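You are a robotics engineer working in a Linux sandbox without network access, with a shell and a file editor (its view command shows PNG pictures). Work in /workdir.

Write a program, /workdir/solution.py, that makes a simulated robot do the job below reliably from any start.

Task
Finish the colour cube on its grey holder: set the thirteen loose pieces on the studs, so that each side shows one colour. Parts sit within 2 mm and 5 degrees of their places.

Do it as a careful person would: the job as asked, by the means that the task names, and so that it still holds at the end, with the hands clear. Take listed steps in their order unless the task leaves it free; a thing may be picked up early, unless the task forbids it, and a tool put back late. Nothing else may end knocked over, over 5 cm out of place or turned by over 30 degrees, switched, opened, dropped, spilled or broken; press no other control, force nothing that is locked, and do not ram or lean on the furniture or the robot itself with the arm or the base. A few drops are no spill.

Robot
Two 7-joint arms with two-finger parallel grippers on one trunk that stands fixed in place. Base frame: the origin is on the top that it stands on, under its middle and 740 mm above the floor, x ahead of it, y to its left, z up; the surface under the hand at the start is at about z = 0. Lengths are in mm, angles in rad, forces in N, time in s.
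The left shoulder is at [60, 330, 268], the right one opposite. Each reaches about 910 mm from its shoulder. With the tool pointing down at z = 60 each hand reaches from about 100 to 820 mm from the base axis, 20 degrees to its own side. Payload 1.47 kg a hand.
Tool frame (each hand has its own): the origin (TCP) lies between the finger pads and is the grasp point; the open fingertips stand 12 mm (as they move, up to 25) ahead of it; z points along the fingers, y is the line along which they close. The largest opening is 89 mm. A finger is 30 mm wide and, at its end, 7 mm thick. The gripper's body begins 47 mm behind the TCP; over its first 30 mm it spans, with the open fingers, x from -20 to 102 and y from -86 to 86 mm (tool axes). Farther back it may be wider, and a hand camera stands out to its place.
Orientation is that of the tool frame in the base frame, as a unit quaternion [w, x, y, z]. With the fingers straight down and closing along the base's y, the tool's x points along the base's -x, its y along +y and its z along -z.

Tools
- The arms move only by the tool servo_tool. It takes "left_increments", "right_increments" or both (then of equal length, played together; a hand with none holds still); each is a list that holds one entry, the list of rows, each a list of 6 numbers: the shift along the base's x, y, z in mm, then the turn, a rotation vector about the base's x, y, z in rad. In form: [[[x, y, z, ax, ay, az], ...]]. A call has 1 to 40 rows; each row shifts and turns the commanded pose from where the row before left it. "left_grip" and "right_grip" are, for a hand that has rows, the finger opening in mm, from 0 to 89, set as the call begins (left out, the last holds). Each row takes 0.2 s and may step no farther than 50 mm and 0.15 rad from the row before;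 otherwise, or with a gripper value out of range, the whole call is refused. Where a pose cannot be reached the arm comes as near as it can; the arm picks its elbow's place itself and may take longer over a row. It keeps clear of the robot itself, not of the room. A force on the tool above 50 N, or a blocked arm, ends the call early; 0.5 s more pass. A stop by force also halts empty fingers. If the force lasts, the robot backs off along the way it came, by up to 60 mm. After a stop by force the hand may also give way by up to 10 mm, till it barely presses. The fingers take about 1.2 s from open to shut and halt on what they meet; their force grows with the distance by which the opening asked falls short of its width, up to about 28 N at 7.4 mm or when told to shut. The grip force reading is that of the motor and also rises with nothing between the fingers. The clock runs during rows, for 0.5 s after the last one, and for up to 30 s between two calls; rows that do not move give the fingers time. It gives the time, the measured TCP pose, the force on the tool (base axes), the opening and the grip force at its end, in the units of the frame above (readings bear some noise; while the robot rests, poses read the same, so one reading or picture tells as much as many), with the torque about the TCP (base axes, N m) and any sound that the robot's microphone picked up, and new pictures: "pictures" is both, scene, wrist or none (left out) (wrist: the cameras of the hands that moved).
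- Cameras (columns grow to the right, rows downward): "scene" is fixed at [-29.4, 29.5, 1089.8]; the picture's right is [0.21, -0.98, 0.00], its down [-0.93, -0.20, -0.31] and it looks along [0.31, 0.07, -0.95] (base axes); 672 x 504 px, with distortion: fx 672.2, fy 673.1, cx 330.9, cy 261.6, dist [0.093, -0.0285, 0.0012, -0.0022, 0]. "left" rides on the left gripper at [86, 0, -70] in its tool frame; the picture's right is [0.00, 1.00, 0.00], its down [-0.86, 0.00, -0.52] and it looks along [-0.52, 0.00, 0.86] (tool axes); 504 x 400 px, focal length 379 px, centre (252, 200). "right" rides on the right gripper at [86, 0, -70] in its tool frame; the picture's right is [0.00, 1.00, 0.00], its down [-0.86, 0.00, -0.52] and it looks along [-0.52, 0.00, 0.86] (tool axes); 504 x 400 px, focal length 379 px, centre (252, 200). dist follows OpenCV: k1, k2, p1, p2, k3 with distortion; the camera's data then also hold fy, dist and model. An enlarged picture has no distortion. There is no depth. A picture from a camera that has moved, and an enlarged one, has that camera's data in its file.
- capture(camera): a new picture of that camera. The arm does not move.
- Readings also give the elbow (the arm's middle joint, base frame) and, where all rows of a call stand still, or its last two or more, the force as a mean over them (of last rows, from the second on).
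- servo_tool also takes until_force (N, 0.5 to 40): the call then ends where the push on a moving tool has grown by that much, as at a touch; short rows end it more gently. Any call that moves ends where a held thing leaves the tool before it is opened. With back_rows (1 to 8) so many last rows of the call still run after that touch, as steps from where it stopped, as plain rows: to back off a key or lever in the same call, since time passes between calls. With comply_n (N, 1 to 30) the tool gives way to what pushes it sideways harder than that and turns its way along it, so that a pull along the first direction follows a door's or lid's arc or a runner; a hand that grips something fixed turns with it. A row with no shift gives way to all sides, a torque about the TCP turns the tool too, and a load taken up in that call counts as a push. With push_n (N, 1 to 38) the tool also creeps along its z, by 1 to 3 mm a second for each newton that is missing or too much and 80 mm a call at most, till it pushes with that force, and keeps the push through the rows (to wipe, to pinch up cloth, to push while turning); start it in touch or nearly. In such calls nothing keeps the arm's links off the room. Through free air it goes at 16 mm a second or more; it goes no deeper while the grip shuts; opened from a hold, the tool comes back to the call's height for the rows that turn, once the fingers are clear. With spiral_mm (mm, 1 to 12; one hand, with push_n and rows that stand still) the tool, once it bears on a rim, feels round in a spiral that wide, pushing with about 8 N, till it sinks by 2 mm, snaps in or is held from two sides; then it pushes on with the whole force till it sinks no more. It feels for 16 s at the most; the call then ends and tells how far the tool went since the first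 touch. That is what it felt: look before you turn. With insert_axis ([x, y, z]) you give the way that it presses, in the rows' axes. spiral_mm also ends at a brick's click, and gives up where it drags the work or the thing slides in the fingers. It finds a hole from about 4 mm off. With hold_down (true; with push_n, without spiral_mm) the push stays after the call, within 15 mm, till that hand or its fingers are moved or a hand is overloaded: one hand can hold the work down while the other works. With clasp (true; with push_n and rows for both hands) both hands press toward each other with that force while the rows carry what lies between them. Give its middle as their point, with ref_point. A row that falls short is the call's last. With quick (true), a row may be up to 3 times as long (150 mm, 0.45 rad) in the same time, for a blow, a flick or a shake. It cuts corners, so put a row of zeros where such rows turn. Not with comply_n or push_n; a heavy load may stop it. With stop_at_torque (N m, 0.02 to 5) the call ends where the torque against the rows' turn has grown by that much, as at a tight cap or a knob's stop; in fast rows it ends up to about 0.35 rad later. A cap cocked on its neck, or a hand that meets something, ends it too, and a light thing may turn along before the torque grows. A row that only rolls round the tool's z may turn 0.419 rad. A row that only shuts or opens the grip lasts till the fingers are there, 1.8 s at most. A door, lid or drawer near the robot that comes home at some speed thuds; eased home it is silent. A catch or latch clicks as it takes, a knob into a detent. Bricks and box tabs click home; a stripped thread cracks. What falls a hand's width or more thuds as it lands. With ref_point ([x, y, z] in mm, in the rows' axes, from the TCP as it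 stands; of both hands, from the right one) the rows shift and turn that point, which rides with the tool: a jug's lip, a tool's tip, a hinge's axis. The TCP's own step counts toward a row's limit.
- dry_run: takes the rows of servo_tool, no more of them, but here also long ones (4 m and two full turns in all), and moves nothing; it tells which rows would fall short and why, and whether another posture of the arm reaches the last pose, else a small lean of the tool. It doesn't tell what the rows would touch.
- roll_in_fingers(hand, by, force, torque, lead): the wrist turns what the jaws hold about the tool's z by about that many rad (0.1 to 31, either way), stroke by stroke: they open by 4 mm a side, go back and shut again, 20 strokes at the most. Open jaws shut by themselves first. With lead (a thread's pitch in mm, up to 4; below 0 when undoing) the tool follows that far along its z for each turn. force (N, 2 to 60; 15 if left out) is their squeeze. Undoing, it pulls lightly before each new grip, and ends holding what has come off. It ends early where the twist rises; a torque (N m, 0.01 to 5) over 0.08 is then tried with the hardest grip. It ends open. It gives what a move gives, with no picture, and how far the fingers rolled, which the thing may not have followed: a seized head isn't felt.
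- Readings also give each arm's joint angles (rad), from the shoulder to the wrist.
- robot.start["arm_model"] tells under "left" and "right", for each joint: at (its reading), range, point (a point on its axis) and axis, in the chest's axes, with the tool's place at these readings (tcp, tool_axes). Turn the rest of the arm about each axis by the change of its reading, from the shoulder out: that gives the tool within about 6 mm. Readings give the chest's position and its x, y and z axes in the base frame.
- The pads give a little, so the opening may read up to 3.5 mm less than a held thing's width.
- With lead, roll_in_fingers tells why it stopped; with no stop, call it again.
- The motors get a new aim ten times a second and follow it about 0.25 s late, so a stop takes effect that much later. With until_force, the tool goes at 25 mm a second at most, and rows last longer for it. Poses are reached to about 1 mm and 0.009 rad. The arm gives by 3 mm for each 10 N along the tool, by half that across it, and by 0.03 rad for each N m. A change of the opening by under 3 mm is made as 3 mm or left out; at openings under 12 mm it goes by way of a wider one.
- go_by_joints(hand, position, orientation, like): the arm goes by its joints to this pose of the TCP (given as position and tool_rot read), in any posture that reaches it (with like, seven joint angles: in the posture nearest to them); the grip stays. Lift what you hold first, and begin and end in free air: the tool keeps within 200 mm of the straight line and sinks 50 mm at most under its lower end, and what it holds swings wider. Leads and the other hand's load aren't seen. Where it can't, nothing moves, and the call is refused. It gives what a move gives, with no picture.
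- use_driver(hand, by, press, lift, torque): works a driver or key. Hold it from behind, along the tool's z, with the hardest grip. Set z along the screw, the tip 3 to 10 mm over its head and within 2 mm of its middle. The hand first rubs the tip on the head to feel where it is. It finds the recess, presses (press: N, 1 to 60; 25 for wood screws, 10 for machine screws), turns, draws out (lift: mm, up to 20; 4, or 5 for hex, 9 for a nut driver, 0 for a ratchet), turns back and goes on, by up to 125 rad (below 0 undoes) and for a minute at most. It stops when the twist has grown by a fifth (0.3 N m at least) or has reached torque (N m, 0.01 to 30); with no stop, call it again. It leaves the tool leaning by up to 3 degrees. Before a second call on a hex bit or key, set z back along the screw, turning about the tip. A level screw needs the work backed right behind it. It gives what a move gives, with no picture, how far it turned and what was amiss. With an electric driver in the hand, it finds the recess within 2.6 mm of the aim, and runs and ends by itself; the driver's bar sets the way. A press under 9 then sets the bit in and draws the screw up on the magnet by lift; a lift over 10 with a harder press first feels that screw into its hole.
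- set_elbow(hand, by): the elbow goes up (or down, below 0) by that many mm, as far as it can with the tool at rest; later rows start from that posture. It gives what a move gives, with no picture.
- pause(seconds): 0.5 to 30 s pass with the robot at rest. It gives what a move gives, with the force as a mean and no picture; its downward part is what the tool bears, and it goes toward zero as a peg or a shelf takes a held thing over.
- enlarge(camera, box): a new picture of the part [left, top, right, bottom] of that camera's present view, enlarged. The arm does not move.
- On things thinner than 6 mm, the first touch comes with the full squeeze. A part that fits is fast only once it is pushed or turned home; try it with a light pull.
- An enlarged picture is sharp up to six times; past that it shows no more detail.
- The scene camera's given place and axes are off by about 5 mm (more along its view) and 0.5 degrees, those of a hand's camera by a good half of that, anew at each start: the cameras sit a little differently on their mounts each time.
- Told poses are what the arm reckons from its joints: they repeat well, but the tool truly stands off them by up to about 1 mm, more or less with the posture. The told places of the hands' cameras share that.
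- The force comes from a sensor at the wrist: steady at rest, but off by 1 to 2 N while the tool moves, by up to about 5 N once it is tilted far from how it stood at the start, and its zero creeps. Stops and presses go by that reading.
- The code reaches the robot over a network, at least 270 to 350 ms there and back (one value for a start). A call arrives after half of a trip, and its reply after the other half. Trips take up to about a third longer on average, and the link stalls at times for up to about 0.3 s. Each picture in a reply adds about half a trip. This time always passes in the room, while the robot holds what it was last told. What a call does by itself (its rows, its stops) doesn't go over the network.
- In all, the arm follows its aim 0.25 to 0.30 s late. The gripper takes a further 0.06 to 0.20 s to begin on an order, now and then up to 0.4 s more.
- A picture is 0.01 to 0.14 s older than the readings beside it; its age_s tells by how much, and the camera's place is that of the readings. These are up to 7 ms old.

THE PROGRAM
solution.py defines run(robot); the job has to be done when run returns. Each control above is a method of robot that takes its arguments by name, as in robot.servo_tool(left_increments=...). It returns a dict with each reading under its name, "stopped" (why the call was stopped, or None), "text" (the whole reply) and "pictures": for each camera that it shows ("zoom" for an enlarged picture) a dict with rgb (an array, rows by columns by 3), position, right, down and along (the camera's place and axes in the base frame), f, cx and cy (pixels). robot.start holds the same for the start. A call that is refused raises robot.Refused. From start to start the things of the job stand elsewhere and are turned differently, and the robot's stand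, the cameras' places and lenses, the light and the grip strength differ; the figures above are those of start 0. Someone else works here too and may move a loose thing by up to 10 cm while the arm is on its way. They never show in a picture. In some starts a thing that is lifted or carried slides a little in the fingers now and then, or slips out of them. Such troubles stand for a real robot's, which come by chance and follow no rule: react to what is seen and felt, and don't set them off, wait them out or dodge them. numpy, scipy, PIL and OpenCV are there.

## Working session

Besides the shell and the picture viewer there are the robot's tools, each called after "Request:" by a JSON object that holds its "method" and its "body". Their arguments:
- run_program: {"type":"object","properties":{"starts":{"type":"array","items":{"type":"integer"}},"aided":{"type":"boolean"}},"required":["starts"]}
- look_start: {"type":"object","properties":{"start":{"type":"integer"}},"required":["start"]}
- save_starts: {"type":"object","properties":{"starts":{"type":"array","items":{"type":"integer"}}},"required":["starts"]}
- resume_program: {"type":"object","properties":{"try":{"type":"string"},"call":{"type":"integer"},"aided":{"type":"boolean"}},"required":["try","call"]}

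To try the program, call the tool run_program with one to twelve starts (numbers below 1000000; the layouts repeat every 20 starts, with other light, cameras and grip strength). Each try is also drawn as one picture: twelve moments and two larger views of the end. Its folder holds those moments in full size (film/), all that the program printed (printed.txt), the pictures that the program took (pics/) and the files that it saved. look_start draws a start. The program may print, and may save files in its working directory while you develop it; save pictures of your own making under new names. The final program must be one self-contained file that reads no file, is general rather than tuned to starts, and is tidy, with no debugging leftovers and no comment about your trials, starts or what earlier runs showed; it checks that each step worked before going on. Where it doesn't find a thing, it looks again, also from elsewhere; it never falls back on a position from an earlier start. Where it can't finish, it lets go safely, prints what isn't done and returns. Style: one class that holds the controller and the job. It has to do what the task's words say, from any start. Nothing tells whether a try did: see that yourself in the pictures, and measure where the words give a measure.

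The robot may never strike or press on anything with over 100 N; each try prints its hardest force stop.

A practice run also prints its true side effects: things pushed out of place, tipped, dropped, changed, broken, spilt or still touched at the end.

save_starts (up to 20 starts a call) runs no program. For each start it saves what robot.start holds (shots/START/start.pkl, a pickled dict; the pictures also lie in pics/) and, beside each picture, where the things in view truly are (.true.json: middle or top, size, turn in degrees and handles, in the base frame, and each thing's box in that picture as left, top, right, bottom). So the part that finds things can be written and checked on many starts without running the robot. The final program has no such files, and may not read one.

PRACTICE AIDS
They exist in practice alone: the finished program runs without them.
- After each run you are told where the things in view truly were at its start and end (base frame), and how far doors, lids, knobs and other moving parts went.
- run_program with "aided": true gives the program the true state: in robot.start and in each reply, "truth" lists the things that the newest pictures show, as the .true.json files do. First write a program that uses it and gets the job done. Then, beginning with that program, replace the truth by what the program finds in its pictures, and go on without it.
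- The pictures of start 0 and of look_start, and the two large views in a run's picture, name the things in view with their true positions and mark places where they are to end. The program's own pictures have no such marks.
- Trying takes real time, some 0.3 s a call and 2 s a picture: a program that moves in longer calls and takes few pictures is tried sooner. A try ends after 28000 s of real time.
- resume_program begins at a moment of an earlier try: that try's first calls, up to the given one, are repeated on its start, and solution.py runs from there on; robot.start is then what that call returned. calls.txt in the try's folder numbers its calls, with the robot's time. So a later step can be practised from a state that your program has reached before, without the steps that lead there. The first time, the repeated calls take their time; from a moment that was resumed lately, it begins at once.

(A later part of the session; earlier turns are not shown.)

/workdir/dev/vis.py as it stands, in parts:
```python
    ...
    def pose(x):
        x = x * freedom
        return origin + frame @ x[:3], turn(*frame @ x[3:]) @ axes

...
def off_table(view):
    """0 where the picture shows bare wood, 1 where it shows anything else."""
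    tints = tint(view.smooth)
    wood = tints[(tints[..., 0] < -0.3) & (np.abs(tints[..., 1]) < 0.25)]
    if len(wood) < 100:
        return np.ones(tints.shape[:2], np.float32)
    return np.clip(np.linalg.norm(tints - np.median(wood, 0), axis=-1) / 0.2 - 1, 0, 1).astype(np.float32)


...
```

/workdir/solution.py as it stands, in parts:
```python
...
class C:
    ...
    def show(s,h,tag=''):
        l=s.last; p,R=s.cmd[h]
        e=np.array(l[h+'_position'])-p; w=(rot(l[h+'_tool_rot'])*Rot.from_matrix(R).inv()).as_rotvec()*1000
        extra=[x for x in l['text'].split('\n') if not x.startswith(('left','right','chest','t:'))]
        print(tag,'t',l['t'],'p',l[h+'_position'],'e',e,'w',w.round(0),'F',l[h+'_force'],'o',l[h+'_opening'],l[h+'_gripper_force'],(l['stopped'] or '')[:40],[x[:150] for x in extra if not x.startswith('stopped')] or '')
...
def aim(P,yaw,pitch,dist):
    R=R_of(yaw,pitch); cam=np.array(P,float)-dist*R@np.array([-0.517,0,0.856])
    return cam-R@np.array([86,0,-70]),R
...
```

```bash
cd /workdir && python3 - <<'E'
import pickle,numpy as np,json
from scipy.spatial.transform import Rotation as R
np.set_printoptions(precision=2,suppress=True,linewidth=200)
for st in (2,13):
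  L=pickle.load(open(f'runs/007_start{st}/log.pkl','rb'))
  for l in L:
    if l['f']>400 : continue
    q=l['q']; A=R.from_quat([*q[1:],q[0]]).as_matrix(); c=(np.array(l['position'])-l['tcp'])@A
    if st==2 or l['tag']=='cube': print(st,l['hand'],l['tag'],c,(c-[86,0,-70])@A.T,np.array(l['along'])@A*1000,l['tcp'])
E
```

```text
2 right overview [ 85.78   1.16 -70.66] [-0.22 -1.16  0.66] [-517.53    0.91  855.74] [394.1, -30.5, 399.4]
2 right survey [ 84.9  -0.5 -70.4] [-0.5 -1.1  0.4] [-517.7     0.48  855.6 ] [289.4, -20.1, 300.1]
2 right survey [ 85.86   1.44 -70.47] [-0.14 -1.44  0.47] [-515.89    0.29  856.64] [428.6, -160.1, 299.9]
2 right survey [ 87.8    0.5  -70.57] [-0.49 -1.8   0.57] [-516.07   -1.42  856.6 ] [318.8, -259.7, 299.8]
2 right cube [ 87.7    0.52 -70.6 ] [-0.52 -1.7   0.6 ] [-517.8    -1.45  855.5 ] [288.8, -8.4, 135.4]
2 right cube [ 85.7    1.47 -70.5 ] [-0.3  -1.47  0.5 ] [-516.3     1.02  856.4 ] [338.4, 40.7, 135.3]
2 right cube [ 84.7   -0.58 -70.56] [-0.58 -1.3   0.57] [-516.18    2.46  856.5 ] [288.8, 90.0, 134.8]
2 right cube [ 86.74  -1.44 -70.52] [-0.74 -1.44  0.53] [-518.91    1.61  854.86] [239.7, 40.6, 134.5]
2 right pre [ 84.87  -0.62 -70.46] [-0.58 -1.15  0.46] [-517.59    2.18  855.64] [302.7, -114.3, 85.0]
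2 right held [ 85.27  -0.51 -70.66] [-0.48 -0.75  0.66] [-517.7     2.27  855.54] [303.2, -114.9, 89.8]
2 right held2 [ 84.7   -0.72 -70.52] [-0.72 -1.3   0.52] [-516.29    1.02  856.43] [288.6, 40.2, 139.3]
2 right dropped [ 84.96  -0.32 -70.51] [-0.28 -1.05  0.5 ] [-516.49    1.55  856.23] [303.0, -115.0, 159.8]
2 right pre [ 84.91  -0.67 -70.39] [-0.56 -1.15  0.38] [-516.91    1.58  856.01] [268.5, -159.9, 85.0]
2 right held [ 84.98  -0.55 -70.49] [-0.43 -1.07  0.49] [-516.8     1.64  856.21] [268.7, -160.0, 89.3]
2 right held2 [ 84.9   -0.54 -70.12] [-0.54 -1.1   0.12] [-517.39    1.06  855.73] [288.5, 39.8, 139.5]
2 right dropped [ 84.99  -0.46 -70.5 ] [-0.35 -1.05  0.5 ] [-516.93    0.52  856.  ] [268.6, -159.6, 159.6]
2 left survey [ 84.8   -0.6  -69.68] [ 0.6   1.2  -0.32] [-518.51   -0.09  855.17] [289.1, 99.9, 299.7]
2 left survey [ 87.26  -1.37 -69.88] [ 1.26  1.36 -0.13] [-515.58    0.54  856.84] [429.0, 239.6, 300.2]
2 left survey [ 87.9    0.5  -69.45] [ 0.5   1.9  -0.54] [-518.22    1.4   855.24] [319.2, 340.4, 300.5]
2 left cube [ 87.7    0.8  -69.65] [ 0.8   1.7  -0.34] [-517.12    1.7   855.94] [289.0, 88.9, 135.0]
2 left cube [ 87.27  -1.59 -69.77] [ 1.26  1.6  -0.23] [-516.09    0.94  856.63] [338.4, 39.4, 134.8]
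2 left cube [ 84.81  -0.82 -70.06] [0.81 1.2  0.07] [-516.77   -0.52  856.2 ] [289.3, -9.5, 134.4]
2 left cube [ 85.33   1.26 -69.43] [ 0.66  1.26 -0.57] [-518.21    1.55  855.16] [239.6, 39.5, 134.8]
2 left pre [ 85.34  -1.23 -69.49] [ 0.84  1.12 -0.51] [-518.01    0.39  855.36] [269.6, 165.8, 85.1]
2 left held [ 85.38  -1.4  -69.79] [ 1.01  1.16 -0.21] [-517.96   -0.35  855.36] [269.2, 165.9, 89.2]
2 left held2 [ 84.8   -1.   -69.52] [ 1.    1.2  -0.48] [-517.79   -0.39  855.43] [288.8, 39.0, 139.7]
2 left dropped [ 84.84  -1.67 -69.89] [ 1.02  1.76 -0.11] [-515.57   -0.01  856.76] [269.1, 164.8, 159.5]
2 left pre [ 84.85  -1.52 -69.75] [ 0.86  1.69 -0.25] [-516.8     1.42  856.12] [344.5, 188.3, 85.3]
2 left held [ 85.03  -1.33 -69.81] [ 0.77  1.45 -0.19] [-516.08   -0.86  856.65] [344.8, 188.5, 89.5]
2 left held2 [ 84.8   -1.   -69.78] [ 1.    1.2  -0.22] [-516.51   -0.69  856.27] [288.7, 39.4, 139.3]
2 left dropped [ 85.6   -1.43 -69.85] [ 1.11  0.98 -0.15] [-516.5    -0.    856.28] [344.8, 188.1, 159.7]
13 right cube [ 86.1   -1.68 -70.2 ] [ 1.68 -0.1   0.2 ] [-518.      2.99  855.39] [338.8, -108.5, 134.9]
13 right cube [ 87.66  -0.23 -70.48] [1.66 0.22 0.47] [-518.      0.21  855.44] [388.2, -59.5, 134.9]
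13 right cube [ 86.51   1.01 -70.42] [1.01 0.5  0.42] [-517.19    0.42  855.83] [339.0, -10.5, 134.7]
13 right cube [ 85.     0.47 -70.4 ] [1.   0.47 0.4 ] [-516.8     0.07  856.1 ] [289.8, -59.5, 134.6]
13 left cube [ 86.3   -1.64 -69.6 ] [-1.64  0.3  -0.4 ] [-517.3    -0.14  855.8 ] [338.9, -9.9, 134.9]
13 left cube [ 84.46  -0.04 -69.87] [-1.54  0.04 -0.13] [-517.49    0.71  855.74] [388.3, -60.4, 133.7]
13 left cube [ 86.39   1.72 -69.66] [-1.72 -0.4  -0.34] [-516.03    2.17  856.64] [339.3, -108.9, 134.2]
13 left cube [ 88.    -0.03 -69.7 ] [-2.   -0.04 -0.3 ] [-515.7     1.36  856.8 ] [289.6, -60.4, 134.4]
```

```bash
cd /workdir && cat > dev/core.py <<'E'
"""Finishes the colour cube: finds the loose pieces, reads their stickers and sets each on its stud.

Lengths are in mm and angles in rad. A tool pose is [x, y, z, yaw, lean]: without lean the fingers
point straight down, and a positive lean raises the side on which the camera rides.
A box is (centre, axes, half sizes). A cell is a place in the cube, as (x, y, layer).
"""
import itertools
from types import SimpleNamespace

import cv2
import numpy as np
from scipy.optimize import least_squares, linear_sum_assignment
from scipy.spatial.transform import Rotation

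HANDS = ("left", "right")
UP = np.array([0.0, 0.0, 1.0])
FACES = np.array([[1, 0, 0], [0, 1, 0], [-1, 0, 0], [0, -1, 0], [0, 0, 1], [0, 0, -1]], float)
TOP, BLANK = 4, 5
QUARTER = np.pi / 2
CUBE_TURNS = Rotation.create_group("O").as_matrix().round()

# The kit.
HALF = np.array([12.2, 12.2, 12.5])
PITCH, DECK, STUD, HOLDER = 25.0, 18.0, 8.0, 54.0
BEVEL, STICKER, STICKER_CORNER = 1.3, 10.3, 4.0
GIVEN = [(x, y, layer) for layer in (0, 1) for x in (-1, 0, 1) for y in (-1, 0, 1) if not (layer and x and y)]
ORDER = [(1, 1, 1), (1, -1, 1), (-1, -1, 1), (-1, 1, 1), (0, 0, 2), (1, 0, 2), (-1, 0, 2), (0, 1, 2), (0, -1, 2),
         (1, 1, 2), (1, -1, 2), (-1, -1, 2), (-1, 1, 2)]

# The hand and its moves.
TIP = 25.0
GRIP_DEPTH = 7.5
WIDE, READY, LET_GO, SQUEEZE = 89, 35, 27.5, 10
TRAVEL_HEIGHT, SURVEY_HEIGHT = 145.0, 280.0
MAX_TWIST = 2.8

# Pictures. A contrast weighs the red, green and blue by which the inner side of an edge exceeds the outer.
BODY_CONTRAST = np.array([-0.9, 0.0, 1.6])
BRIGHTER = np.array([0.2, 0.5, 0.3])
MAP_STEP = 4.0
MAP = np.stack(np.meshgrid(np.arange(-40, 800, MAP_STEP), np.arange(-800, 800, MAP_STEP), [0.0],
                           indexing="ij"), -1)[:, :, 0]
COARSE = np.s_[3::6, 3::6]


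def turn(x=0.0, y=0.0, z=0.0):
    return Rotation.from_rotvec([x, y, z]).as_matrix()


def turn_between(first, second):
    return Rotation.from_matrix(second @ first.T).as_rotvec()


def wrap(angle):
    return (angle + np.pi) % (2 * np.pi) - np.pi


def heading(vector):
    return np.arctan2(vector[1], vector[0])


def unit(vector):
    return vector / np.linalg.norm(vector, axis=-1, keepdims=True)


def apart(first, second):
    """Horizontal distance."""
    return np.linalg.norm(np.asarray(first)[..., :2] - np.asarray(second)[..., :2], axis=-1)


def grid(radius, step, axes=np.eye(3)[:2]):
    ticks = np.arange(-int(radius / step), int(radius / step) + 1) * step
    return np.array(list(itertools.product(ticks, repeat=len(axes)))) @ axes


def tool_axes(pose):
    return turn(z=pose[3]) @ turn(y=pose[4]) @ np.diag([-1.0, 1.0, -1.0])


def at_height(pose, height):
    return np.array([pose[0], pose[1], height, pose[3], pose[4]])


def shifted(pose, offset):
    return pose + np.r_[offset, 0, 0]


def nearest_cube_turn(axes):
    return CUBE_TURNS[np.argmax((CUBE_TURNS * axes).sum((1, 2)))]


def cell_centre(origin, axes, cell):
    return origin + axes @ (np.array(cell) * PITCH + (DECK + HALF[2]) * UP)


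def stickers_of(cell):
    """The faces of a cell that lie on a coloured side of the cube."""
    return [face for face in range(5) if FACES[face] @ cell == (2 if face == TOP else 1)]


def hand_boxes(position, axes, opening):
    """The fingers, their linkage, the camera bracket and the wrist."""
    tip = np.interp(opening, [0, 20, 40, 60, 89], [24.6, 25.4, 24.4, 21.3, 12.4])
    parts = [([0, side * (opening / 2 + thick), tip - back - 40], [wide, thick, 40])
             for side in (-1, 1) for wide, thick, back in ((15, 4, 0), (16, 8, 15), (20, 21, 35))]
    parts += [([52, 0, -72], [52, 25, 25]), ([0, 0, -140], [45, 45, 63])]
    return [(position + axes @ centre, axes, np.array(half, float)) for centre, half in parts]


def box_points(boxes):
    lattice = grid(1, 0.25, np.eye(3))
    shell = lattice[np.abs(lattice).max(1) == 1]
    return np.concatenate([centre + (shell * half) @ axes.T for centre, axes, half in boxes])


def box_distance(points, boxes):
    gaps = [np.abs((points - centre) @ axes) - half for centre, axes, half in boxes]
    return np.min([np.linalg.norm(np.maximum(gap, 0), axis=-1) + np.minimum(gap.max(-1), 0) for gap in gaps], 0)


def blocked(eye, points, boxes, length=1.0):
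    """Whether the rays to the points meet a box within `length` times their own length."""
    hit = np.zeros(len(points), bool)
    for centre, axes, half in boxes:
        start, step = (eye - centre) @ axes, (points - eye) @ axes + 1e-9
        a, b = (-half - start) / step, (half - start) / step
        near, far = np.minimum(a, b).max(1), np.maximum(a, b).min(1)
        hit |= (near < far) & (near < length) & (far > 0)
    return hit


def project(view, points):
    local = (points - view.eye) @ view.axes
    return view.f * local[..., :2] / np.maximum(local[..., 2:], 1.0) + view.centre


def pixels_per_mm(view, point):
    return view.f / max((point - view.eye) @ view.axes[:, 2], 1.0)


def visible(view, points, screens=(), margin=3):
    pixels = project(view, points)
    seen = ((pixels >= margin) & (pixels <= view.size - 1 - margin)).all(-1)
    seen[seen] = ~blocked(view.eye, points[seen], screens)
    return seen


def sample(image, pixels):
    flat = pixels.reshape(-1, 2).astype(np.float32)
    padded = np.resize(flat, (len(flat) // 1024 + 1, 1024, 2))
    values = cv2.remap(image, padded, None, cv2.INTER_LINEAR, borderMode=cv2.BORDER_REPLICATE)
    return values.reshape(-1, *image.shape[2:])[:len(flat)].reshape(*pixels.shape[:-1], *image.shape[2:])


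def shade(rgb):
    """Logarithmic brightness, blue against red, and green against both."""
    red, green, blue = np.moveaxis(np.log(rgb + 5), -1, 0)
    return np.stack([(red + green + blue) / 3, blue - red, 1.5 * green - 0.75 * (red + blue)], -1)


def off_table(view):
    """0 where the picture shows bare wood, 1 where it shows anything else."""
    tints = shade(view.smooth)[..., 1:]
    wood = tints[(tints[..., 0] < -0.3) & (np.abs(tints[..., 1]) < 0.25)]
    if len(wood) < 100:
        return np.ones(tints.shape[:2], np.float32)
    return np.clip(np.linalg.norm(tints - np.median(wood, 0), axis=-1) / 0.2 - 1, 0, 1).astype(np.float32)


def ring_mean(values, seen, inner, outer):
    """Mean of the seen values in a ring round each map point, and the share of the ring that was seen."""
    radius = np.linalg.norm(grid(outer, MAP_STEP), axis=1)
    kernel = ((radius >= inner) & (radius <= outer)).reshape(round(len(radius) ** 0.5), -1).astype(np.float32)
    weight = cv2.filter2D(seen.astype(np.float32), -1, kernel, borderType=cv2.BORDER_CONSTANT)
    total = cv2.filter2D(values * seen, -1, kernel, borderType=cv2.BORDER_CONSTANT)
    return total / np.maximum(weight, 0.5), weight / kernel.sum()


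def islands(view, screens, height, radius, ring):
    """Middles of the patches of about this radius that are not wood but have wood round them, clearest first."""
    points = MAP + height * UP
    seen = visible(view, points, screens)
    thing = sample(off_table(view), project(view, points))
    core, core_seen = ring_mean(thing, seen, 0, radius)
    around, around_seen = ring_mean(thing, seen, *ring)
    score = (core - around) * (core > 0.5) * (core_seen > 0.95) * (around_seen > 0.4)
    peaks = (score > 0.3) & (score == cv2.dilate(score, np.ones((9, 9))))
    found = []
    for point in points[peaks][np.argsort(-score[peaks])]:
        if all(apart(point, other) > 1.3 * radius for other in found):
            found.append(point)
    return found


def edge_rows(*columns):
    """Edge samples; each has a point, a tangent, an outward direction and a contrast."""
    return np.stack(np.broadcast_arrays(*columns), 1)


def placed(edges, origin, axes):
    edges = np.concatenate([np.zeros((0, 4, 3)), *edges])
    edges[:, :3] = edges[:, :3] @ axes.T
    edges[:, 0] += origin
    return edges


def face_axes(normal):
    across = np.roll(normal, 1)
    return across, np.cross(normal, across)


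def body_edges(eye, centre, axes, half=HALF, creases=False):
    """The outline of a bevelled block as seen from `eye`; with creases, also the near edges of its top."""
    edges = []
    for a, b in itertools.combinations(FACES, 2):
        if a @ b == 0:
            along = face_axes(a)[0] + face_axes(a)[1] * 0 if False else FACES[np.argmin(np.abs(a + b))] [[0, 1, 2]]
    return edges
E
echo
```

```text
(no output)
```

```bash
cd /workdir && python3 - <<'E'
s=open('dev/core.py').read()
s=s[:s.index('def body_edges')]
s=s.replace('''CUBE_TURNS = Rotation.create_group("O").as_matrix().round()
''','''EDGES = [(a, b, np.cross(a, b)) for a, b in itertools.combinations(FACES, 2) if a @ b == 0]
CUBE_TURNS = Rotation.create_group("O").as_matrix().round()
''')
s=s.replace('''BRIGHTER = np.array([0.2, 0.5, 0.3])
''','''BRIGHTER = np.array([0.2, 0.5, 0.3])
ANY_CONTRAST = np.zeros(3)
''')
s+='''def body_edges(eye, centre, axes, contrast=BODY_CONTRAST, half=HALF, creases=False):
    """The outline of a bevelled block as seen from `eye`; with creases, also the near edges of its top."""
    edges = []
    for a, b, along in EDGES:
        core = (a + b) * (half - BEVEL)
        sight = (eye - centre) @ axes - core
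        line = core + np.linspace(-1, 1, 9)[:, None] * along * (half - 3)
        if (sight @ a) * (sight @ b) < 0:
            out = unit(np.cross(along, sight))
            out *= np.sign(out @ (a + b))
            edges.append(edge_rows(line + BEVEL * out, along, out, contrast))
        elif creases and sight @ a > 0 and b[2] > 0:
            edges.append(edge_rows(line + BEVEL * unit(a + b), along, a, BRIGHTER))
    return placed(edges, centre, axes)


def sticker_edges(eye, centre, axes, faces):
    """The outlines of those stickers of a piece that face `eye`."""
    edges = []
    straight = STICKER - STICKER_CORNER
    for normal in FACES[list(faces)]:
        middle = normal * (HALF + 0.1)
        if unit((eye - centre) @ axes - middle) @ normal > 0.25:
            u, v = face_axes(normal)
            for out, along in ((u, v), (v, -u), (-u, -v), (-v, u)):
                line = middle + STICKER * out + np.linspace(-straight, straight, 6)[:, None] * along
                corner = middle + straight * (out + along) + STICKER_CORNER * unit(out + along)
                edges += [edge_rows(line, along, out, -BRIGHTER),
                          edge_rows(corner[None], unit(along - out), unit(out + along), -BRIGHTER)]
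    return placed(edges, centre, axes)


def clear_edges(view, edges, screens):
    """The edges that are in the picture and neither behind one of the screens nor in front of it."""
    outline = edges[:, 3, 2] >= 0
    backed = outline & blocked(view.eye, edges[:, 0] + edges[:, 2], screens, 9)
    return edges[visible(view, edges[:, 0], screens) & ~backed]


def cube_edges(view, cells, screens, origin, axes):
    boxes = {cell: (cell_centre(origin, axes, cell), axes, HALF + 0.4) for cell in cells}
    parts = []
    for cell, (centre, _, _) in boxes.items():
        edges = np.concatenate([body_edges(view.eye, centre, axes),
                                sticker_edges(view.eye, centre, axes, stickers_of(cell))])
        parts.append(clear_edges(view, edges, screens + [box for other, box in boxes.items() if other != cell]))
    return np.concatenate(parts)


def edge_pixels(view, edges):
    """Where the edges lie in the picture, and their directions there: along and outward."""
    pixels = project(view, edges[:, 0])
    along = unit(project(view, edges[:, 0] + 0.1 * edges[:, 1]) - pixels)
    normal = along[:, ::-1] * [1, -1]
    outward = project(view, edges[:, 0] + 0.1 * edges[:, 2]) - pixels
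    return pixels, along, normal * np.sign((normal * outward).sum(1))[:, None]


def edge_strength(step, contrast):
    return np.where(contrast.any(-1), (step * contrast).sum(-1), 0.6 * np.linalg.norm(step, axis=-1))


def search(view, model, origin, attitudes, shifts, blur):
    """The score, place and attitude of the best match of a model's edges among the given guesses."""
    span = max(0.8, blur * pixels_per_mm(view, origin))
    image = cv2.GaussianBlur(view.rgb, (0, 0), 0.7 * span)
    best = (0.0, origin, attitudes[0])
    for axes in attitudes:
        edges = model(origin, axes)
        if len(edges) < 12:
            continue
        normal = edge_pixels(view, edges)[2] * span
        pixels = project(view, edges[:, 0] + shifts[:, None])
        inner, outer = sample(image, pixels - normal), sample(image, pixels + normal)
        score = np.tanh(4 * edge_strength(inner - outer, edges[:, 3]) / ((inner + outer).mean(-1) + 30)).mean(1)
        if score.max() > best[0]:
            best = (score.max(), origin + shifts[score.argmax()], axes)
    return best


def find_edges(view, edges, span):
    """Looks `span` mm to either side of each edge sample; gives the pixels found, their normals and which are good."""
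    pixels, along, normal = edge_pixels(view, edges)
    scale = pixels_per_mm(view, edges[:, 0].mean(0))
    count = int(np.ceil(max(1.5, span * scale) * 2)) + 2
    offsets = np.arange(-count, count + 1) / 2
    line = pixels[:, None] + offsets[:, None] * normal[:, None]
    profile = np.mean([sample(view.smooth, line + k * scale * along[:, None]) for k in (-0.6, 0, 0.6)], 0)
    slope = edge_strength(profile[:, :-2] - profile[:, 2:], edges[:, None, 3])
    peak = (slope * np.exp(-0.5 * (offsets[1:-1] / offsets[-1]) ** 2))[:, 1:-1].argmax(1) + 1
    before, top, after = (slope[np.arange(len(edges)), peak + k] for k in (-1, 0, 1))
    shift = np.clip(0.5 * (before - after) / np.minimum(before - 2 * top + after, -1e-6), -1, 1)
    good = (top > 1.0 + 0.025 * profile.mean((1, 2))) & (top >= np.maximum(before, after) - 0.1)
    return pixels + (offsets[peak + 1] + shift / 2)[:, None] * normal, normal, good


def refine(view, model, origin, axes, freedom, frame=np.eye(3)):
    """Fits a model to the picture's edges, free to shift and turn about as far as `freedom` in the axes of `frame`.

    Gives the share of the model's edges that the picture bears out, and the place and attitude.
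    """
    def pose(x):
        return origin + frame @ (x * freedom)[:3], turn(*frame @ (x * freedom)[3:]) @ axes

    def misfit(x, local, found, normal):
        place, attitude = pose(x)
        return np.r_[((project(view, local @ attitude.T + place) - found) * normal).sum(1) / noise, x]

    x, support = np.zeros(6), 0.0
    scale = pixels_per_mm(view, origin)
    noise = max(0.3, 0.1 * scale)
    for span, loss in ((2.0, "soft_l1"), (1.2, "cauchy"), (0.8, "cauchy")):
        place, attitude = pose(x)
        edges = model(place, attitude)
        if len(edges) < 12:
            return 0.0, place, attitude
        found, normal, good = find_edges(view, edges, span)
        result = least_squares(misfit, x, loss=loss, max_nfev=15,
                               args=((edges[good, 0] - place) @ attitude, found[good], normal[good]))
        x = result.x
        support = np.sum(np.abs(result.fun[:-6]) * noise < max(0.7, 0.45 * scale)) / len(edges)
    return (support, *pose(x))


def fit_loose_piece(view, centre, screens):
    """Score, support, middle and axes of a piece that lies flat near `centre`."""
    def outline(place, axes):
        return clear_edges(view, body_edges(view.eye, place, axes), screens)

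    def marks(place, axes):
        return clear_edges(view, np.concatenate([body_edges(view.eye, place, axes, creases=True),
                                                 sticker_edges(view.eye, place, axes, [TOP])]), screens)

    yaws = [turn(z=yaw) for yaw in np.linspace(0, QUARTER, 12, endpoint=False)]
    score, centre, axes = search(view, marks, centre, yaws, grid(12, 1.0), 0.7)
    return (score, *refine(view, outline, centre, axes, np.array([5, 5, 0.3, 0.003, 0.003, 0.3])))


def face_quality(view, centre, axes):
    """How well each of a piece's five upper faces shows in a view, from 0 to 1."""
    return np.clip((unit(view.eye - centre) @ axes @ FACES[:5].T - 0.28) / 0.2, 0, 1)


def face_colour(view, centre, axes, face, screens):
    """The shade of a face's sticker area against that of its white rim; None where it is hidden."""
    def square(half):
        ticks = np.linspace(-6, 6, 5)[:, None]
        u, v = face_axes(FACES[face])
        local = np.concatenate([half * out + ticks * along for out, along in ((u, v), (-u, v), (v, u), (-v, u))])
        points = centre + (FACES[face] * HALF + local) @ axes.T
        return sample(view.smooth, project(view, points[visible(view, points, screens)]))

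    sticker, rim = square(7.5), square(11.2)
    if min(len(sticker), len(rim)) < 10:
        return None
    return shade(np.median(sticker, 0)) - shade(np.median(rim, 0))


def colour_costs(colour, palette):
    """How badly a colour matches each of the palette's, which glare or blur may have paled."""
    strength = np.clip(palette @ colour / np.maximum((palette ** 2).sum(1), 1e-6), 0.5, 1.3)
    return np.minimum(((colour - strength[:, None] * palette) ** 2).sum(1) / (2 * 0.1 ** 2), 10.0)


def sticker_layouts(cell):
    """Each way in which the piece for a cell can lie: its attitude, and the colour on each upper face."""
    layouts = {}
    for attitude in CUBE_TURNS:
        faces = (FACES[:5] @ attitude @ FACES.T).argmax(1)
        layouts.setdefault(tuple(face if face in stickers_of(cell) else BLANK for face in faces), attitude)
    return np.array(list(layouts.values())), np.array(list(layouts))


class CubeBuilder:
    """Drives both arms, keeps track of what their cameras have seen, and builds the cube."""

    def __init__(self, robot):
        self.robot = robot
        self.state = robot.start
        self.aim = {hand: self.tool(hand) for hand in HANDS}
        self.lens = {hand: self.nominal_lens(hand) for hand in HANDS}
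        self.active = None
        self.cube = {}
        self.built = list(GIVEN)
        self.pieces = []
        self.layouts = {cell: sticker_layouts(cell) for cell in ORDER}
        self.colours = [[] for _ in range(5)]
        self.bare = np.zeros(MAP.shape[:2], bool)
        self.chance = np.zeros(MAP[COARSE].shape[:2])
        self.viewpoints = []
        self.tipped_cost = 8.0

    # Arms

    def tool(self, hand):
        """The measured place and axes of a hand's tool."""
        w, x, y, z = self.state[f"{hand}_tool_rot"]
        return np.array(self.state[f"{hand}_position"], float), Rotation.from_quat([x, y, z, w]).as_matrix()

    def pose(self, hand):
        """The pose last commanded."""
        position, axes = self.aim[hand]
        yaw = heading(axes[:, 1]) - QUARTER
        return np.r_[position, yaw, np.arcsin(np.clip(axes[2, 0], -1, 1))]

    def opening(self, hand):
        return self.state[f"{hand}_opening"]

    def shoulder(self, hand):
        return np.array(self.robot.start["arm_model"][hand]["point"][0], float)

    def wrist_offset(self, hand, pose):
        return pose[:3] - 150 * tool_axes(pose)[:, 2] - self.shoulder(hand)

    def twist(self, hand, pose):
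        """The turn of the wrist; 0 with the camera on the far side from the shoulder."""
        return wrap(pose[3] - heading(self.wrist_offset(hand, pose)) - np.pi)

    def with_twist(self, hand, pose, twist):
        return np.r_[pose[:3], heading(self.wrist_offset(hand, pose)) + np.pi + twist, pose[4]]

    def strain(self, hand, pose):
        """How awkward a pose is for an arm: 0 where it is easy, over 1 where it is hardly possible."""
        reach = np.linalg.norm(self.wrist_offset(hand, pose)[:2])
        return max(0.0, (280 - reach) / 110, (reach - 520) / 200, (abs(self.twist(hand, pose)) - MAX_TWIST) / 0.6 + 1)

    def rows(self, hand, path, step, swing):
        """Increments through the poses of a path, turning the way that keeps the wrist off its stop."""
        position, axes = self.aim[hand]
        path = [self.with_twist(hand, pose, self.twist(hand, pose)) for pose in [self.pose(hand), *path]]
        rows = []
        for start, end in zip(path, path[1:]):
            change = end - start
            count = int(max(np.linalg.norm(change[:3]) / step, np.abs(change[3:]).sum() / swing)) + 1
            for pose in np.linspace(start, end, count + 1)[1:]:
                rows.append([*(pose[:3] - position).tolist(), *turn_between(axes, tool_axes(pose)).tolist()])
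                position, axes = pose[:3], tool_axes(pose)
        return rows

    def reachable(self, hand, path):
        reply = self.robot.dry_run(**{f"{hand}_increments": [self.rows(hand, path, 150, 0.8)]})
        return "fall short" not in reply["text"]

    def move(self, hand, path, grip=None, step=35, force=None):
        """Follows a path, with `force` only until a touch. Tells whether it came to the end."""
        rows = self.rows(hand, path, step, 0.14)
        options = {f"{hand}_grip": grip, "until_force": force}
        options = {name: value for name, value in options.items() if value is not None}
        for first in range(0, len(rows), 40):
            self.state = self.robot.servo_tool(**{f"{hand}_increments": [rows[first:first + 40]]}, **options)
            if self.state["stopped"]:
                break
        return self.arrived(hand, path[-1])

    def arrived(self, hand, goal):
        there = not self.state["stopped"] and np.linalg.norm(self.tool(hand)[0] - goal[:3]) < 4
        self.aim[hand] = (goal[:3].copy(), tool_axes(goal)) if there else self.tool(hand)
        return there

    def grip(self, hand, opening):
        self.state = self.robot.servo_tool(**{f"{hand}_increments": [[[0] * 6] * 4], f"{hand}_grip": opening})

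    def posture(self, hand, pose):
        """Joint angles that reach a pose with the elbow above the line from shoulder to wrist."""
        model = self.robot.start["arm_model"][hand]
        side = -np.sign(self.shoulder(hand)[1])

        def misfit(angles):
            position, axes = np.array(model["tcp"], float), np.array(model["tool_axes"]).T
            for point, axis, change in zip(model["point"][::-1], model["axis"][::-1], (angles - model["at"])[::-1]):
                joint = turn(*unit(np.array(axis)) * change)
                position, axes = point + joint @ (position - point), joint @ axes
            position = position + self.robot.start["chest position"]
            return np.r_[position - pose[:3], 200 * turn_between(axes, tool_axes(pose)), 50 * angles[2]]

        guess = [side * heading(self.wrist_offset(hand, pose)), 0, 0, 2, 0, 1, -side * self.twist(hand, pose)]
        return least_squares(misfit, guess).x

    def swing(self, hand, goal):
        """Goes by the joints to a pose high above the table, and into the usual posture."""
        if self.pose(hand)[2] < 200:
            self.move(hand, [at_height(self.pose(hand), 210)])
        x, y, z, w = Rotation.from_matrix(tool_axes(goal)).as_quat().tolist()
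        try:
            self.state = self.robot.go_by_joints(hand=hand, position=goal[:3].tolist(), orientation=[w, x, y, z],
                                                 like=self.posture(hand, goal).tolist())
        except self.robot.Refused:
            return False
        return self.arrived(hand, goal)

    def travel(self, hand, goal, grip=None, then=()):
        """Goes to a pose over everything on the table, provided that the poses `then` can be reached from it."""
        self.use(hand)
        here = self.pose(hand)
        above = at_height(goal, max(goal[2], TRAVEL_HEIGHT))
        path = [at_height(here, max(here[2], TRAVEL_HEIGHT)), above, goal]
        elbow_astray = abs(self.state[f"{hand}_joint angles"][2]) > 0.4
        if elbow_astray or not self.reachable(hand, [*path, *then]):
            path = [above, goal]
            if not (self.swing(hand, at_height(goal, 220)) and self.reachable(hand, [*path, *then])):
                return False
        return self.move(hand, path, grip)

    def park(self, hand):
        rest = np.r_[self.shoulder(hand)[:2] + [280, 0], 360, np.pi, 0]
        if not (self.swing(hand, rest) or self.move(hand, [at_height(self.pose(hand), rest[2]), rest])):
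            raise RuntimeError(f"the {hand} arm does not reach its rest")

    def use(self, hand):
        """Gives one arm the room to work."""
        if self.active not in (None, hand):
            self.park(self.active)
        self.active = hand

    # Cameras

    def nominal_lens(self, hand):
        picture = self.robot.start["pictures"][hand]
        position, axes = self.tool(hand)
        return SimpleNamespace(eye=(picture["position"] - position) @ axes,
                               axes=axes.T @ np.array([picture["right"], picture["down"], picture["along"]]).T,
                               f=picture["f"], centre=np.array([picture["cx"], picture["cy"]]) - 0.5,
                               size=np.array(picture["rgb"].shape[1::-1]))

    def camera(self, hand, position, axes):
        """A hand's camera for a given place and axes of its tool."""
        lens = self.lens[hand]
        return SimpleNamespace(eye=position + axes @ lens.eye, axes=axes @ lens.axes,
                               f=lens.f, centre=lens.centre, size=lens.size)

    def picture(self, hand, point=None, extent=0.0):
        """A new view; with a point, enlarged to `extent` mm round it."""
        view = self.camera(hand, *self.tool(hand))
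        if point is None:
            picture = self.robot.capture(camera=hand)["pictures"][hand]
        else:
            size = view.size * np.clip(extent * pixels_per_mm(view, point) / view.size[1], 1 / 6, 0.9)
            corner = np.clip(project(view, point) - size / 2, 0, view.size - size)
            picture = self.robot.enlarge(camera=hand, box=np.r_[corner, corner + size].astype(int).tolist())
            picture = picture["pictures"]["zoom"]
        view.rgb = picture["rgb"].astype(np.float32)
        view.smooth = cv2.GaussianBlur(view.rgb, (0, 0), 0.8)
        view.f, view.centre = picture["f"], np.array([picture["cx"], picture["cy"]]) - 0.5
        view.size = np.array(view.rgb.shape[1::-1])
        return view

    def fingers(self, hand):
        return hand_boxes(*self.tool(hand), self.opening(hand))[:6]

    def cube_boxes(self, hand, without=None):
        origin, axes = self.cube[hand]
        return [(cell_centre(origin, axes, cell), axes, HALF + 0.4) for cell in self.built if cell != without]

    def palette(self):
        """The colours of the four sides, of the top, and of a blank face."""
        return np.array([np.median(seen, 0) if seen else np.zeros(3) for seen in self.colours + [[]]])

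    # The cube

    def find_cube(self):
        """The rough place and axes of the holder."""
        for hand, x, y in (("right", 400, -30), ("left", 400, 150), ("right", 400, -200), ("right", 520, -30)):
            self.use(hand)
            if not self.swing(hand, np.array([x, y, 400, np.pi, 0])):
                continue
            view, screens = self.picture(hand), self.fingers(hand)

            def model(origin, axes):
                deck = body_edges(view.eye, origin + DECK / 2 * UP, axes, half=np.array([HOLDER, HOLDER, DECK / 2]))
                return np.concatenate([cube_edges(view, GIVEN, screens, origin, axes), deck, deck, deck])

            yaws = [turn(z=yaw) for yaw in np.radians(np.arange(-45, 45, 3))]
            for point in islands(view, screens, DECK, 50, (85, 100))[:3]:
                _, origin, axes = search(view, model, point - DECK * UP, yaws, grid(24, 1.5), 0.9)
                support, origin, axes = refine(view, model, origin, axes, np.array([5, 5, 0.1, 1e-3, 1e-3, 0.1]))
                if support > 0.4:
                    return origin, axes
        raise RuntimeError("the holder was not found")

    def calibrate(self, hand, origin, axes):
        """Looks at the cube from all sides, to learn both its place and how the camera sits on this hand."""
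        self.cube[hand] = origin, axes
        centre = origin + 50 * UP
        poses = []
        for side, height, back in ((0, 135, 30), (1, 135, 30), (2, 135, 30), (3, 135, 30), (1, 280, -60), (3, 280, -60)):
            out = axes @ FACES[side]
            poses.append((side, np.r_[(origin - back * out * 1.0)[:2], height, heading(-out), 0]))
        nominal, sightings = self.lens[hand], []
        for side, pose in sorted(poses, key=lambda item: (item[1][2], self.twist(hand, item[1]))):
            if not self.travel(hand, pose):
                continue
            view, screens = self.picture(hand, centre, 125), self.fingers(hand)

            def model(place, attitude):
                return cube_edges(view, GIVEN, screens, place, attitude)

            _, place, attitude = search(view, model, self.cube[hand][0], [self.cube[hand][1]], grid(11, 1.0), 0.7)
            support, place, attitude = refine(view, model, place, attitude, np.array([4, 4, 4, 0.005, 0.005, 0.05]))
            if support < 0.4:
                continue
            edges = model(place, attitude)
            found, normal, good = find_edges(view, edges, 0.8)
            sightings.append((self.tool(hand), view, (edges[good, 0] - place) @ attitude, found[good], normal[good]))
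            self.adjust(hand, nominal, origin, axes, sightings)
            for cell in GIVEN:
                if side in stickers_of(cell) and pose[2] < 200:
                    colour = face_colour(view, cell_centre(place, attitude, cell), attitude, side, screens)
                    self.colours[side] += [] if colour is None else [colour]
        if len(sightings) < 4:
            raise RuntimeError(f"the {hand} camera does not make out the cube")

    def adjust(self, hand, nominal, origin, axes, sightings):
        """Fits the camera's mount and the cube's place to all sightings; each may be off a little by itself."""
        def unpack(x):
            lens = SimpleNamespace(**{**vars(nominal), "eye": nominal.eye + 3 * x[:3],
                                      "axes": turn(*0.006 * x[3:6]) @ nominal.axes})
            return lens, origin + [10 * x[6], 10 * x[7], 0], turn(z=0.05 * x[8]) @ axes

        def misfit(x):
            lens, place, attitude = unpack(x)
            errors = [x]
            for ((position, tool), view, local, found, normal), slack in zip(sightings, x[9:].reshape(-1, 3)):
                camera = SimpleNamespace(eye=position + tool @ lens.eye + 0.3 * slack, axes=tool @ lens.axes,
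                                         f=view.f, centre=view.centre)
                error = ((project(camera, local @ attitude.T + place) - found) * normal).sum(1)
                errors.append(np.arcsinh(error / 0.7) * 0.5)
            return np.concatenate(errors)

        self.lens[hand], *self.cube[hand] = unpack(least_squares(misfit, np.zeros(9 + 3 * len(sightings))).x)

    # The loose pieces

    def wanted(self):
        return [cell for cell in ORDER if cell not in self.built]

    def forget(self, piece):
        self.pieces = [other for other in self.pieces if other is not piece]

    def expect_near(self, point, spread):
        """Notes that a piece is missing and probably lies about here."""
        near = np.exp(-0.5 * (apart(MAP[COARSE], point) / spread) ** 2)
        wide = np.exp(-0.5 * (apart(MAP[COARSE], point) / 300) ** 2)
        self.chance += 0.8 * near / near.sum() + 0.2 * wide / wide.sum()

    def examine(self, hand, centre):
        """Takes a close look at the piece near `centre` and notes what it shows. Gives the piece, or None."""
        view, screens = self.picture(hand, centre, 66), self.fingers(hand) + self.cube_boxes(hand)
        score, support, centre, axes = fit_loose_piece(view, centre, screens)
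        if score < 0.2 or support < 0.6:
            return None
        piece = min(self.pieces, key=lambda other: apart(other.centre, centre), default=None)
        if piece is not None and apart(piece.centre, centre) < 20:
            axes = axes @ nearest_cube_turn(axes.T @ piece.axes)
            if apart(piece.centre, centre) > 12 or np.linalg.norm(turn_between(piece.axes, axes)) > 0.2:
                self.forget(piece)
                piece = None
        else:
            piece = None
        if piece is None:
            piece = SimpleNamespace(colours=[], wish=np.ones(5), tipped_cost=self.tipped_cost, cell=None, attitude=None)
            self.pieces.append(piece)
        piece.centre, piece.axes = centre, axes
        self.bare |= apart(MAP, centre) < 30
        for face, quality in enumerate(face_quality(view, centre, axes)):
            colour = face_colour(view, centre, axes, face, screens) if quality > 0.2 else None
            if colour is not None:
                piece.colours.append((face, colour, quality))
                if face == TOP and np.linalg.norm(colour) > 0.4 and len(self.colours[TOP]) < 9:
                    self.colours[TOP].append(colour)
        return piece

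    def observe(self, hand):
        """Takes in the table from where the hand is: bare wood, pieces gone, new pieces and unread faces."""
        view, screens = self.picture(hand), self.fingers(hand) + self.cube_boxes(hand)
        thing = off_table(view)
        self.bare |= visible(view, MAP, screens) & (sample(thing, project(view, MAP)) < 0.2)
        self.chance[self.covered(view, screens)] *= 0.15
        for piece in self.pieces:
            points = piece.centre + grid(8, 4)
            if visible(view, points, screens).all() and sample(thing, project(view, points)).mean() < 0.15:
                self.forget(piece)
                self.expect_near(piece.centre, 100)
            elif self.shows(view, piece.centre, screens):
                quality = face_quality(view, piece.centre, piece.axes)
                if piece.cell is None and quality @ piece.wish > 0.15:
                    self.examine(hand, piece.centre)
                piece.wish *= 1 - 0.8 * quality
        for point in islands(view, screens, HALF[2], 13, (24, 34)):
            known = any(apart(point, piece.centre) < 22 for piece in self.pieces)
            if not known and self.shows(view, point, screens) and apart(point, self.cube[hand][0]) > HOLDER + 5:
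                score, support, centre, _ = fit_loose_piece(view, point, screens)
                piece = self.examine(hand, centre) if score > 0.17 and support > 0.3 else None
                if piece is not None:
                    piece.wish *= 1 - 0.8 * face_quality(view, piece.centre, piece.axes)
        self.identify()

    @staticmethod
    def shows(view, centre, screens):
        """Whether a whole piece at `centre` is in plain view, and from steeply enough above."""
        return unit(view.eye - centre)[2] > 0.55 and visible(view, centre + grid(15, 15, np.eye(3)), screens).all()

    @staticmethod
    def covered(view, screens):
        points = MAP[COARSE] + HALF[2] * UP
        return visible(view, points, screens, 30) & (unit(view.eye - points)[..., 2] > 0.6)

    def identify(self):
        """Matches the pieces to the open cells. A piece keeps cell None unless every other reading is clearly worse."""
        cells, palette = self.wanted(), self.palette()
        layout_costs = []
        for piece in self.pieces:
            piece.cell = piece.attitude = None
            costs, weights = np.zeros((5, 6)), np.zeros((5, 1))
            for face, colour, quality in piece.colours:
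                costs[face] += quality * colour_costs(colour, palette)
                weights[face] += quality
            costs = (costs - costs.min(1, keepdims=True)) / np.maximum(weights, 1)
            layout_costs.append([costs[range(5), labels].sum(1) + piece.tipped_cost * (attitudes[:, 2, 2] < 1)
                                 for attitudes, labels in map(self.layouts.get, cells)])
        if not (self.pieces and cells):
            return
        table = np.array([[costs.min() for costs in row] for row in layout_costs])
        match = linear_sum_assignment(table)
        for row, column in zip(*match):
            costs = layout_costs[row][column]
            without = table.copy()
            without[row, column] = np.sort(costs)[1]
            if costs.min() < 8 and without[linear_sum_assignment(without)].sum() - table[match].sum() > 5:
                piece = self.pieces[row]
                piece.cell, piece.attitude = cells[column], self.layouts[cells[column]][0][costs.argmin()]

    def piece_for(self, cell):
        return next((piece for piece in self.pieces if piece.cell == cell), None)

    def plan_viewpoints(self):
        """Poses from which a hand can look down on the table round the cube, and what each of them covers."""
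        for hand in HANDS:
            origin = self.cube[hand][0]
            for offset, yaw in itertools.product(grid(480, 80), np.arange(8) * QUARTER / 2):
                pose = np.r_[(origin + offset)[:2], SURVEY_HEIGHT, yaw, 0]
                own_side = pose[1] * np.sign(self.shoulder(hand)[1]) > -100
                if own_side and offset[0] < 250 and abs(offset[1]) < 450 and pose[0] > 170 and self.strain(hand, pose) < 0.5:
                    view = self.camera(hand, pose[:3], tool_axes(pose))
                    screens = hand_boxes(pose[:3], tool_axes(pose), WIDE)[:6] + [(origin + 50 * UP, np.eye(3), np.full(3, 42))]
                    self.viewpoints.append(SimpleNamespace(hand=hand, pose=pose, view=view, screens=screens,
                                                           covers=self.covered(view, screens)))

    def worth(self, viewpoint):
        """What a look from here promises, for the way that it takes."""
        worth = self.chance[viewpoint.covers].sum() * (1.0 if len(self.pieces) < len(self.wanted()) else 0.1)
        for piece in self.pieces:
            nearest = np.unravel_index(apart(MAP[COARSE], piece.centre).argmin(), self.chance.shape)
            if piece.cell is None and viewpoint.covers[nearest]:
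                worth += 0.3 * face_quality(viewpoint.view, piece.centre, piece.axes) @ piece.wish
        return worth / (1 + 0.4 * (viewpoint.hand != self.active) + apart(viewpoint.pose, self.pose(viewpoint.hand)) / 1500)

    def survey(self):
        """Looks round until every open cell has its piece, or no view promises anything more."""
        self.identify()
        for _ in range(40):
            if all(self.piece_for(cell) for cell in self.wanted()):
                return
            best = max(self.viewpoints, key=self.worth)
            if self.worth(best) < 0.01:
                return
            self.use(best.hand)
            if self.swing(best.hand, best.pose):
                if self.opening(best.hand) < WIDE - 5:
                    self.grip(best.hand, WIDE)
                self.observe(best.hand)
            else:
                self.viewpoints = [other for other in self.viewpoints if other is not best]

    # Handling

    def room_map(self):
        """For each map point, how far it lies outside (or, below 0, inside) whatever is not known as bare table."""
        taken = cv2.morphologyEx((~self.bare).astype(np.uint8), cv2.MORPH_OPEN, np.ones((7, 7), np.uint8))
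        outside, inside = (cv2.distanceTransform(mask, cv2.DIST_L2, 3) for mask in (1 - taken, taken))
        return (outside - inside) * MAP_STEP

    def clearance(self, hand, pose, room, piece=None):
        """The least gap between the hand and anything but this piece."""
        origin, axes = self.cube[hand]
        height = DECK + PITCH * (3 if len(self.wanted()) < 9 else 2 + STUD / PITCH)
        boxes = [(origin, axes, np.array([38, 38, height])), (origin, axes, np.array([HOLDER, HOLDER, DECK]))]
        boxes += [(other.centre, other.axes, HALF + [0, 0, 4]) for other in self.pieces if other is not piece]
        points = box_points(hand_boxes(pose[:3], tool_axes(pose), READY))
        unknown = sample(room, (points - MAP[0, 0])[:, 1::-1] / MAP_STEP) + 0.4 * points[:, 2]
        return min(box_distance(points, boxes).min(), unknown.min())

    @staticmethod
    def holding_pose(centre, yaw, lean, hold):
        """The pose in which a piece that sits at `hold` in the tool's frame is at `centre`."""
        pose = np.r_[centre, yaw, lean]
        return shifted(pose, -tool_axes(pose) @ hold)

    def ways_to_cube(self, piece):
        """The grasps by which a piece can be set on its stud at once, best first."""
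        attitude, room, ways = piece.axes @ piece.attitude, self.room_map(), []
        hold = np.array([0, 0, TIP - GRIP_DEPTH + HALF[2]])
        for hand, face in itertools.product(HANDS, range(4)):
            pose = self.holding_pose(piece.centre, heading(-attitude @ FACES[face]), 0, hold)
            strain, gap = self.strain(hand, pose), self.clearance(hand, pose, room, piece)
            if attitude[2, 2] > 0.9 and strain < 1 and gap > 1:
                cost = (2 * strain + 3 / gap + 0.5 * (hand != self.active) + apart(pose, self.shoulder(hand)) / 500
                        + 0.7 * self.finger_meets_neighbour(piece.cell, face) + 0.4 * (face not in stickers_of(piece.cell)))
                ways.append(SimpleNamespace(cost=cost, hand=hand, pose=pose, hold=hold, face=face))
        return sorted(ways, key=lambda way: way.cost)

    def finger_meets_neighbour(self, cell, face):
        across = FACES[(face + 1) % 4].astype(int)
        return tuple(cell + across) in self.built or tuple(cell - across) in self.built

    def pick(self, piece, way):
        """Takes a piece. Gives None where the arm can't get there, else whether the piece is in the hand."""
        hand, pose = way.hand, way.pose
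        back = -45 * tool_axes(pose)[:, 2]
        if not self.travel(hand, shifted(pose, back), READY, then=[pose]):
            return None
        cell, centre = piece.cell, piece.centre
        if self.examine(hand, centre) is not piece:
            self.forget(piece)
            self.expect_near(centre, 100)
            self.move(hand, [at_height(self.pose(hand), TRAVEL_HEIGHT)], WIDE)
            return False
        self.identify()
        if piece.cell != cell:
            return False
        yaw = pose[3] + wrap(4 * (heading(piece.axes[:, 0]) - pose[3])) / 4
        pose = self.holding_pose(piece.centre, yaw, pose[4], way.hold)
        if not (self.move(hand, [shifted(pose, back / 2)]) and self.move(hand, [pose], step=5, force=5)):
            self.move(hand, [shifted(pose, back)])
            return False
        self.grip(hand, SQUEEZE)
        if not self.holds(hand):
            self.grip(hand, READY)
            self.move(hand, [shifted(pose, back)])
            return False
        self.forget(piece)
        return True

    def holds(self, hand):
        return 21 < self.opening(hand) < 27

    def lose(self, hand):
        """Notes that the piece has left the hand about here."""
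        self.tipped_cost = 1.0
        self.expect_near(self.tool(hand)[0], 70)
        self.move(hand, [at_height(self.pose(hand), max(TRAVEL_HEIGHT, self.pose(hand)[2]))])

    def look_in_hand(self, hand, cell, face, hold):
        """Where the piece sits in the tool's frame and how far it is tipped there; None where it isn't made out."""
        position, tool = self.tool(hand)
        view, screens = self.picture(hand, position + tool @ hold, 46), self.fingers(hand)

        def model(centre, axes):
            edges = [body_edges(view.eye, centre, axes, ANY_CONTRAST), sticker_edges(view.eye, centre, axes, stickers_of(cell))]
            return clear_edges(view, np.concatenate(edges), screens)

        upright = tool @ np.array([FACES[face], -FACES[(face + 1) % 4] * -1, -UP]) if False else tool @ np.array([FACES[face], np.cross(-UP, FACES[face]), -UP])
        attitudes = [turn(*tool[:, 1] * tilt) @ upright for tilt in np.radians(np.arange(-15, 16, 3))]
        _, centre, axes = search(view, model, position + tool @ hold, attitudes, grid(6, 0.5, tool.T[::2]), 0.4)
        support, centre, axes = refine(view, model, centre, axes, np.array([2, 0.7, 2, 0.01, 0.08, 0.01]), tool)
        if support < 0.5:
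            return None
        return (centre - position) @ tool, turn_between(upright, axes) @ tool[:, 1]

    def place(self, cell, way):
        """Carries the piece in the hand to its cell and lets it go on the stud. Tells whether it got so far."""
        hand, (origin, axes) = way.hand, self.cube[way.hand]
        seat, yaw = cell_centre(origin, axes, cell), heading(-axes @ FACES[way.face])
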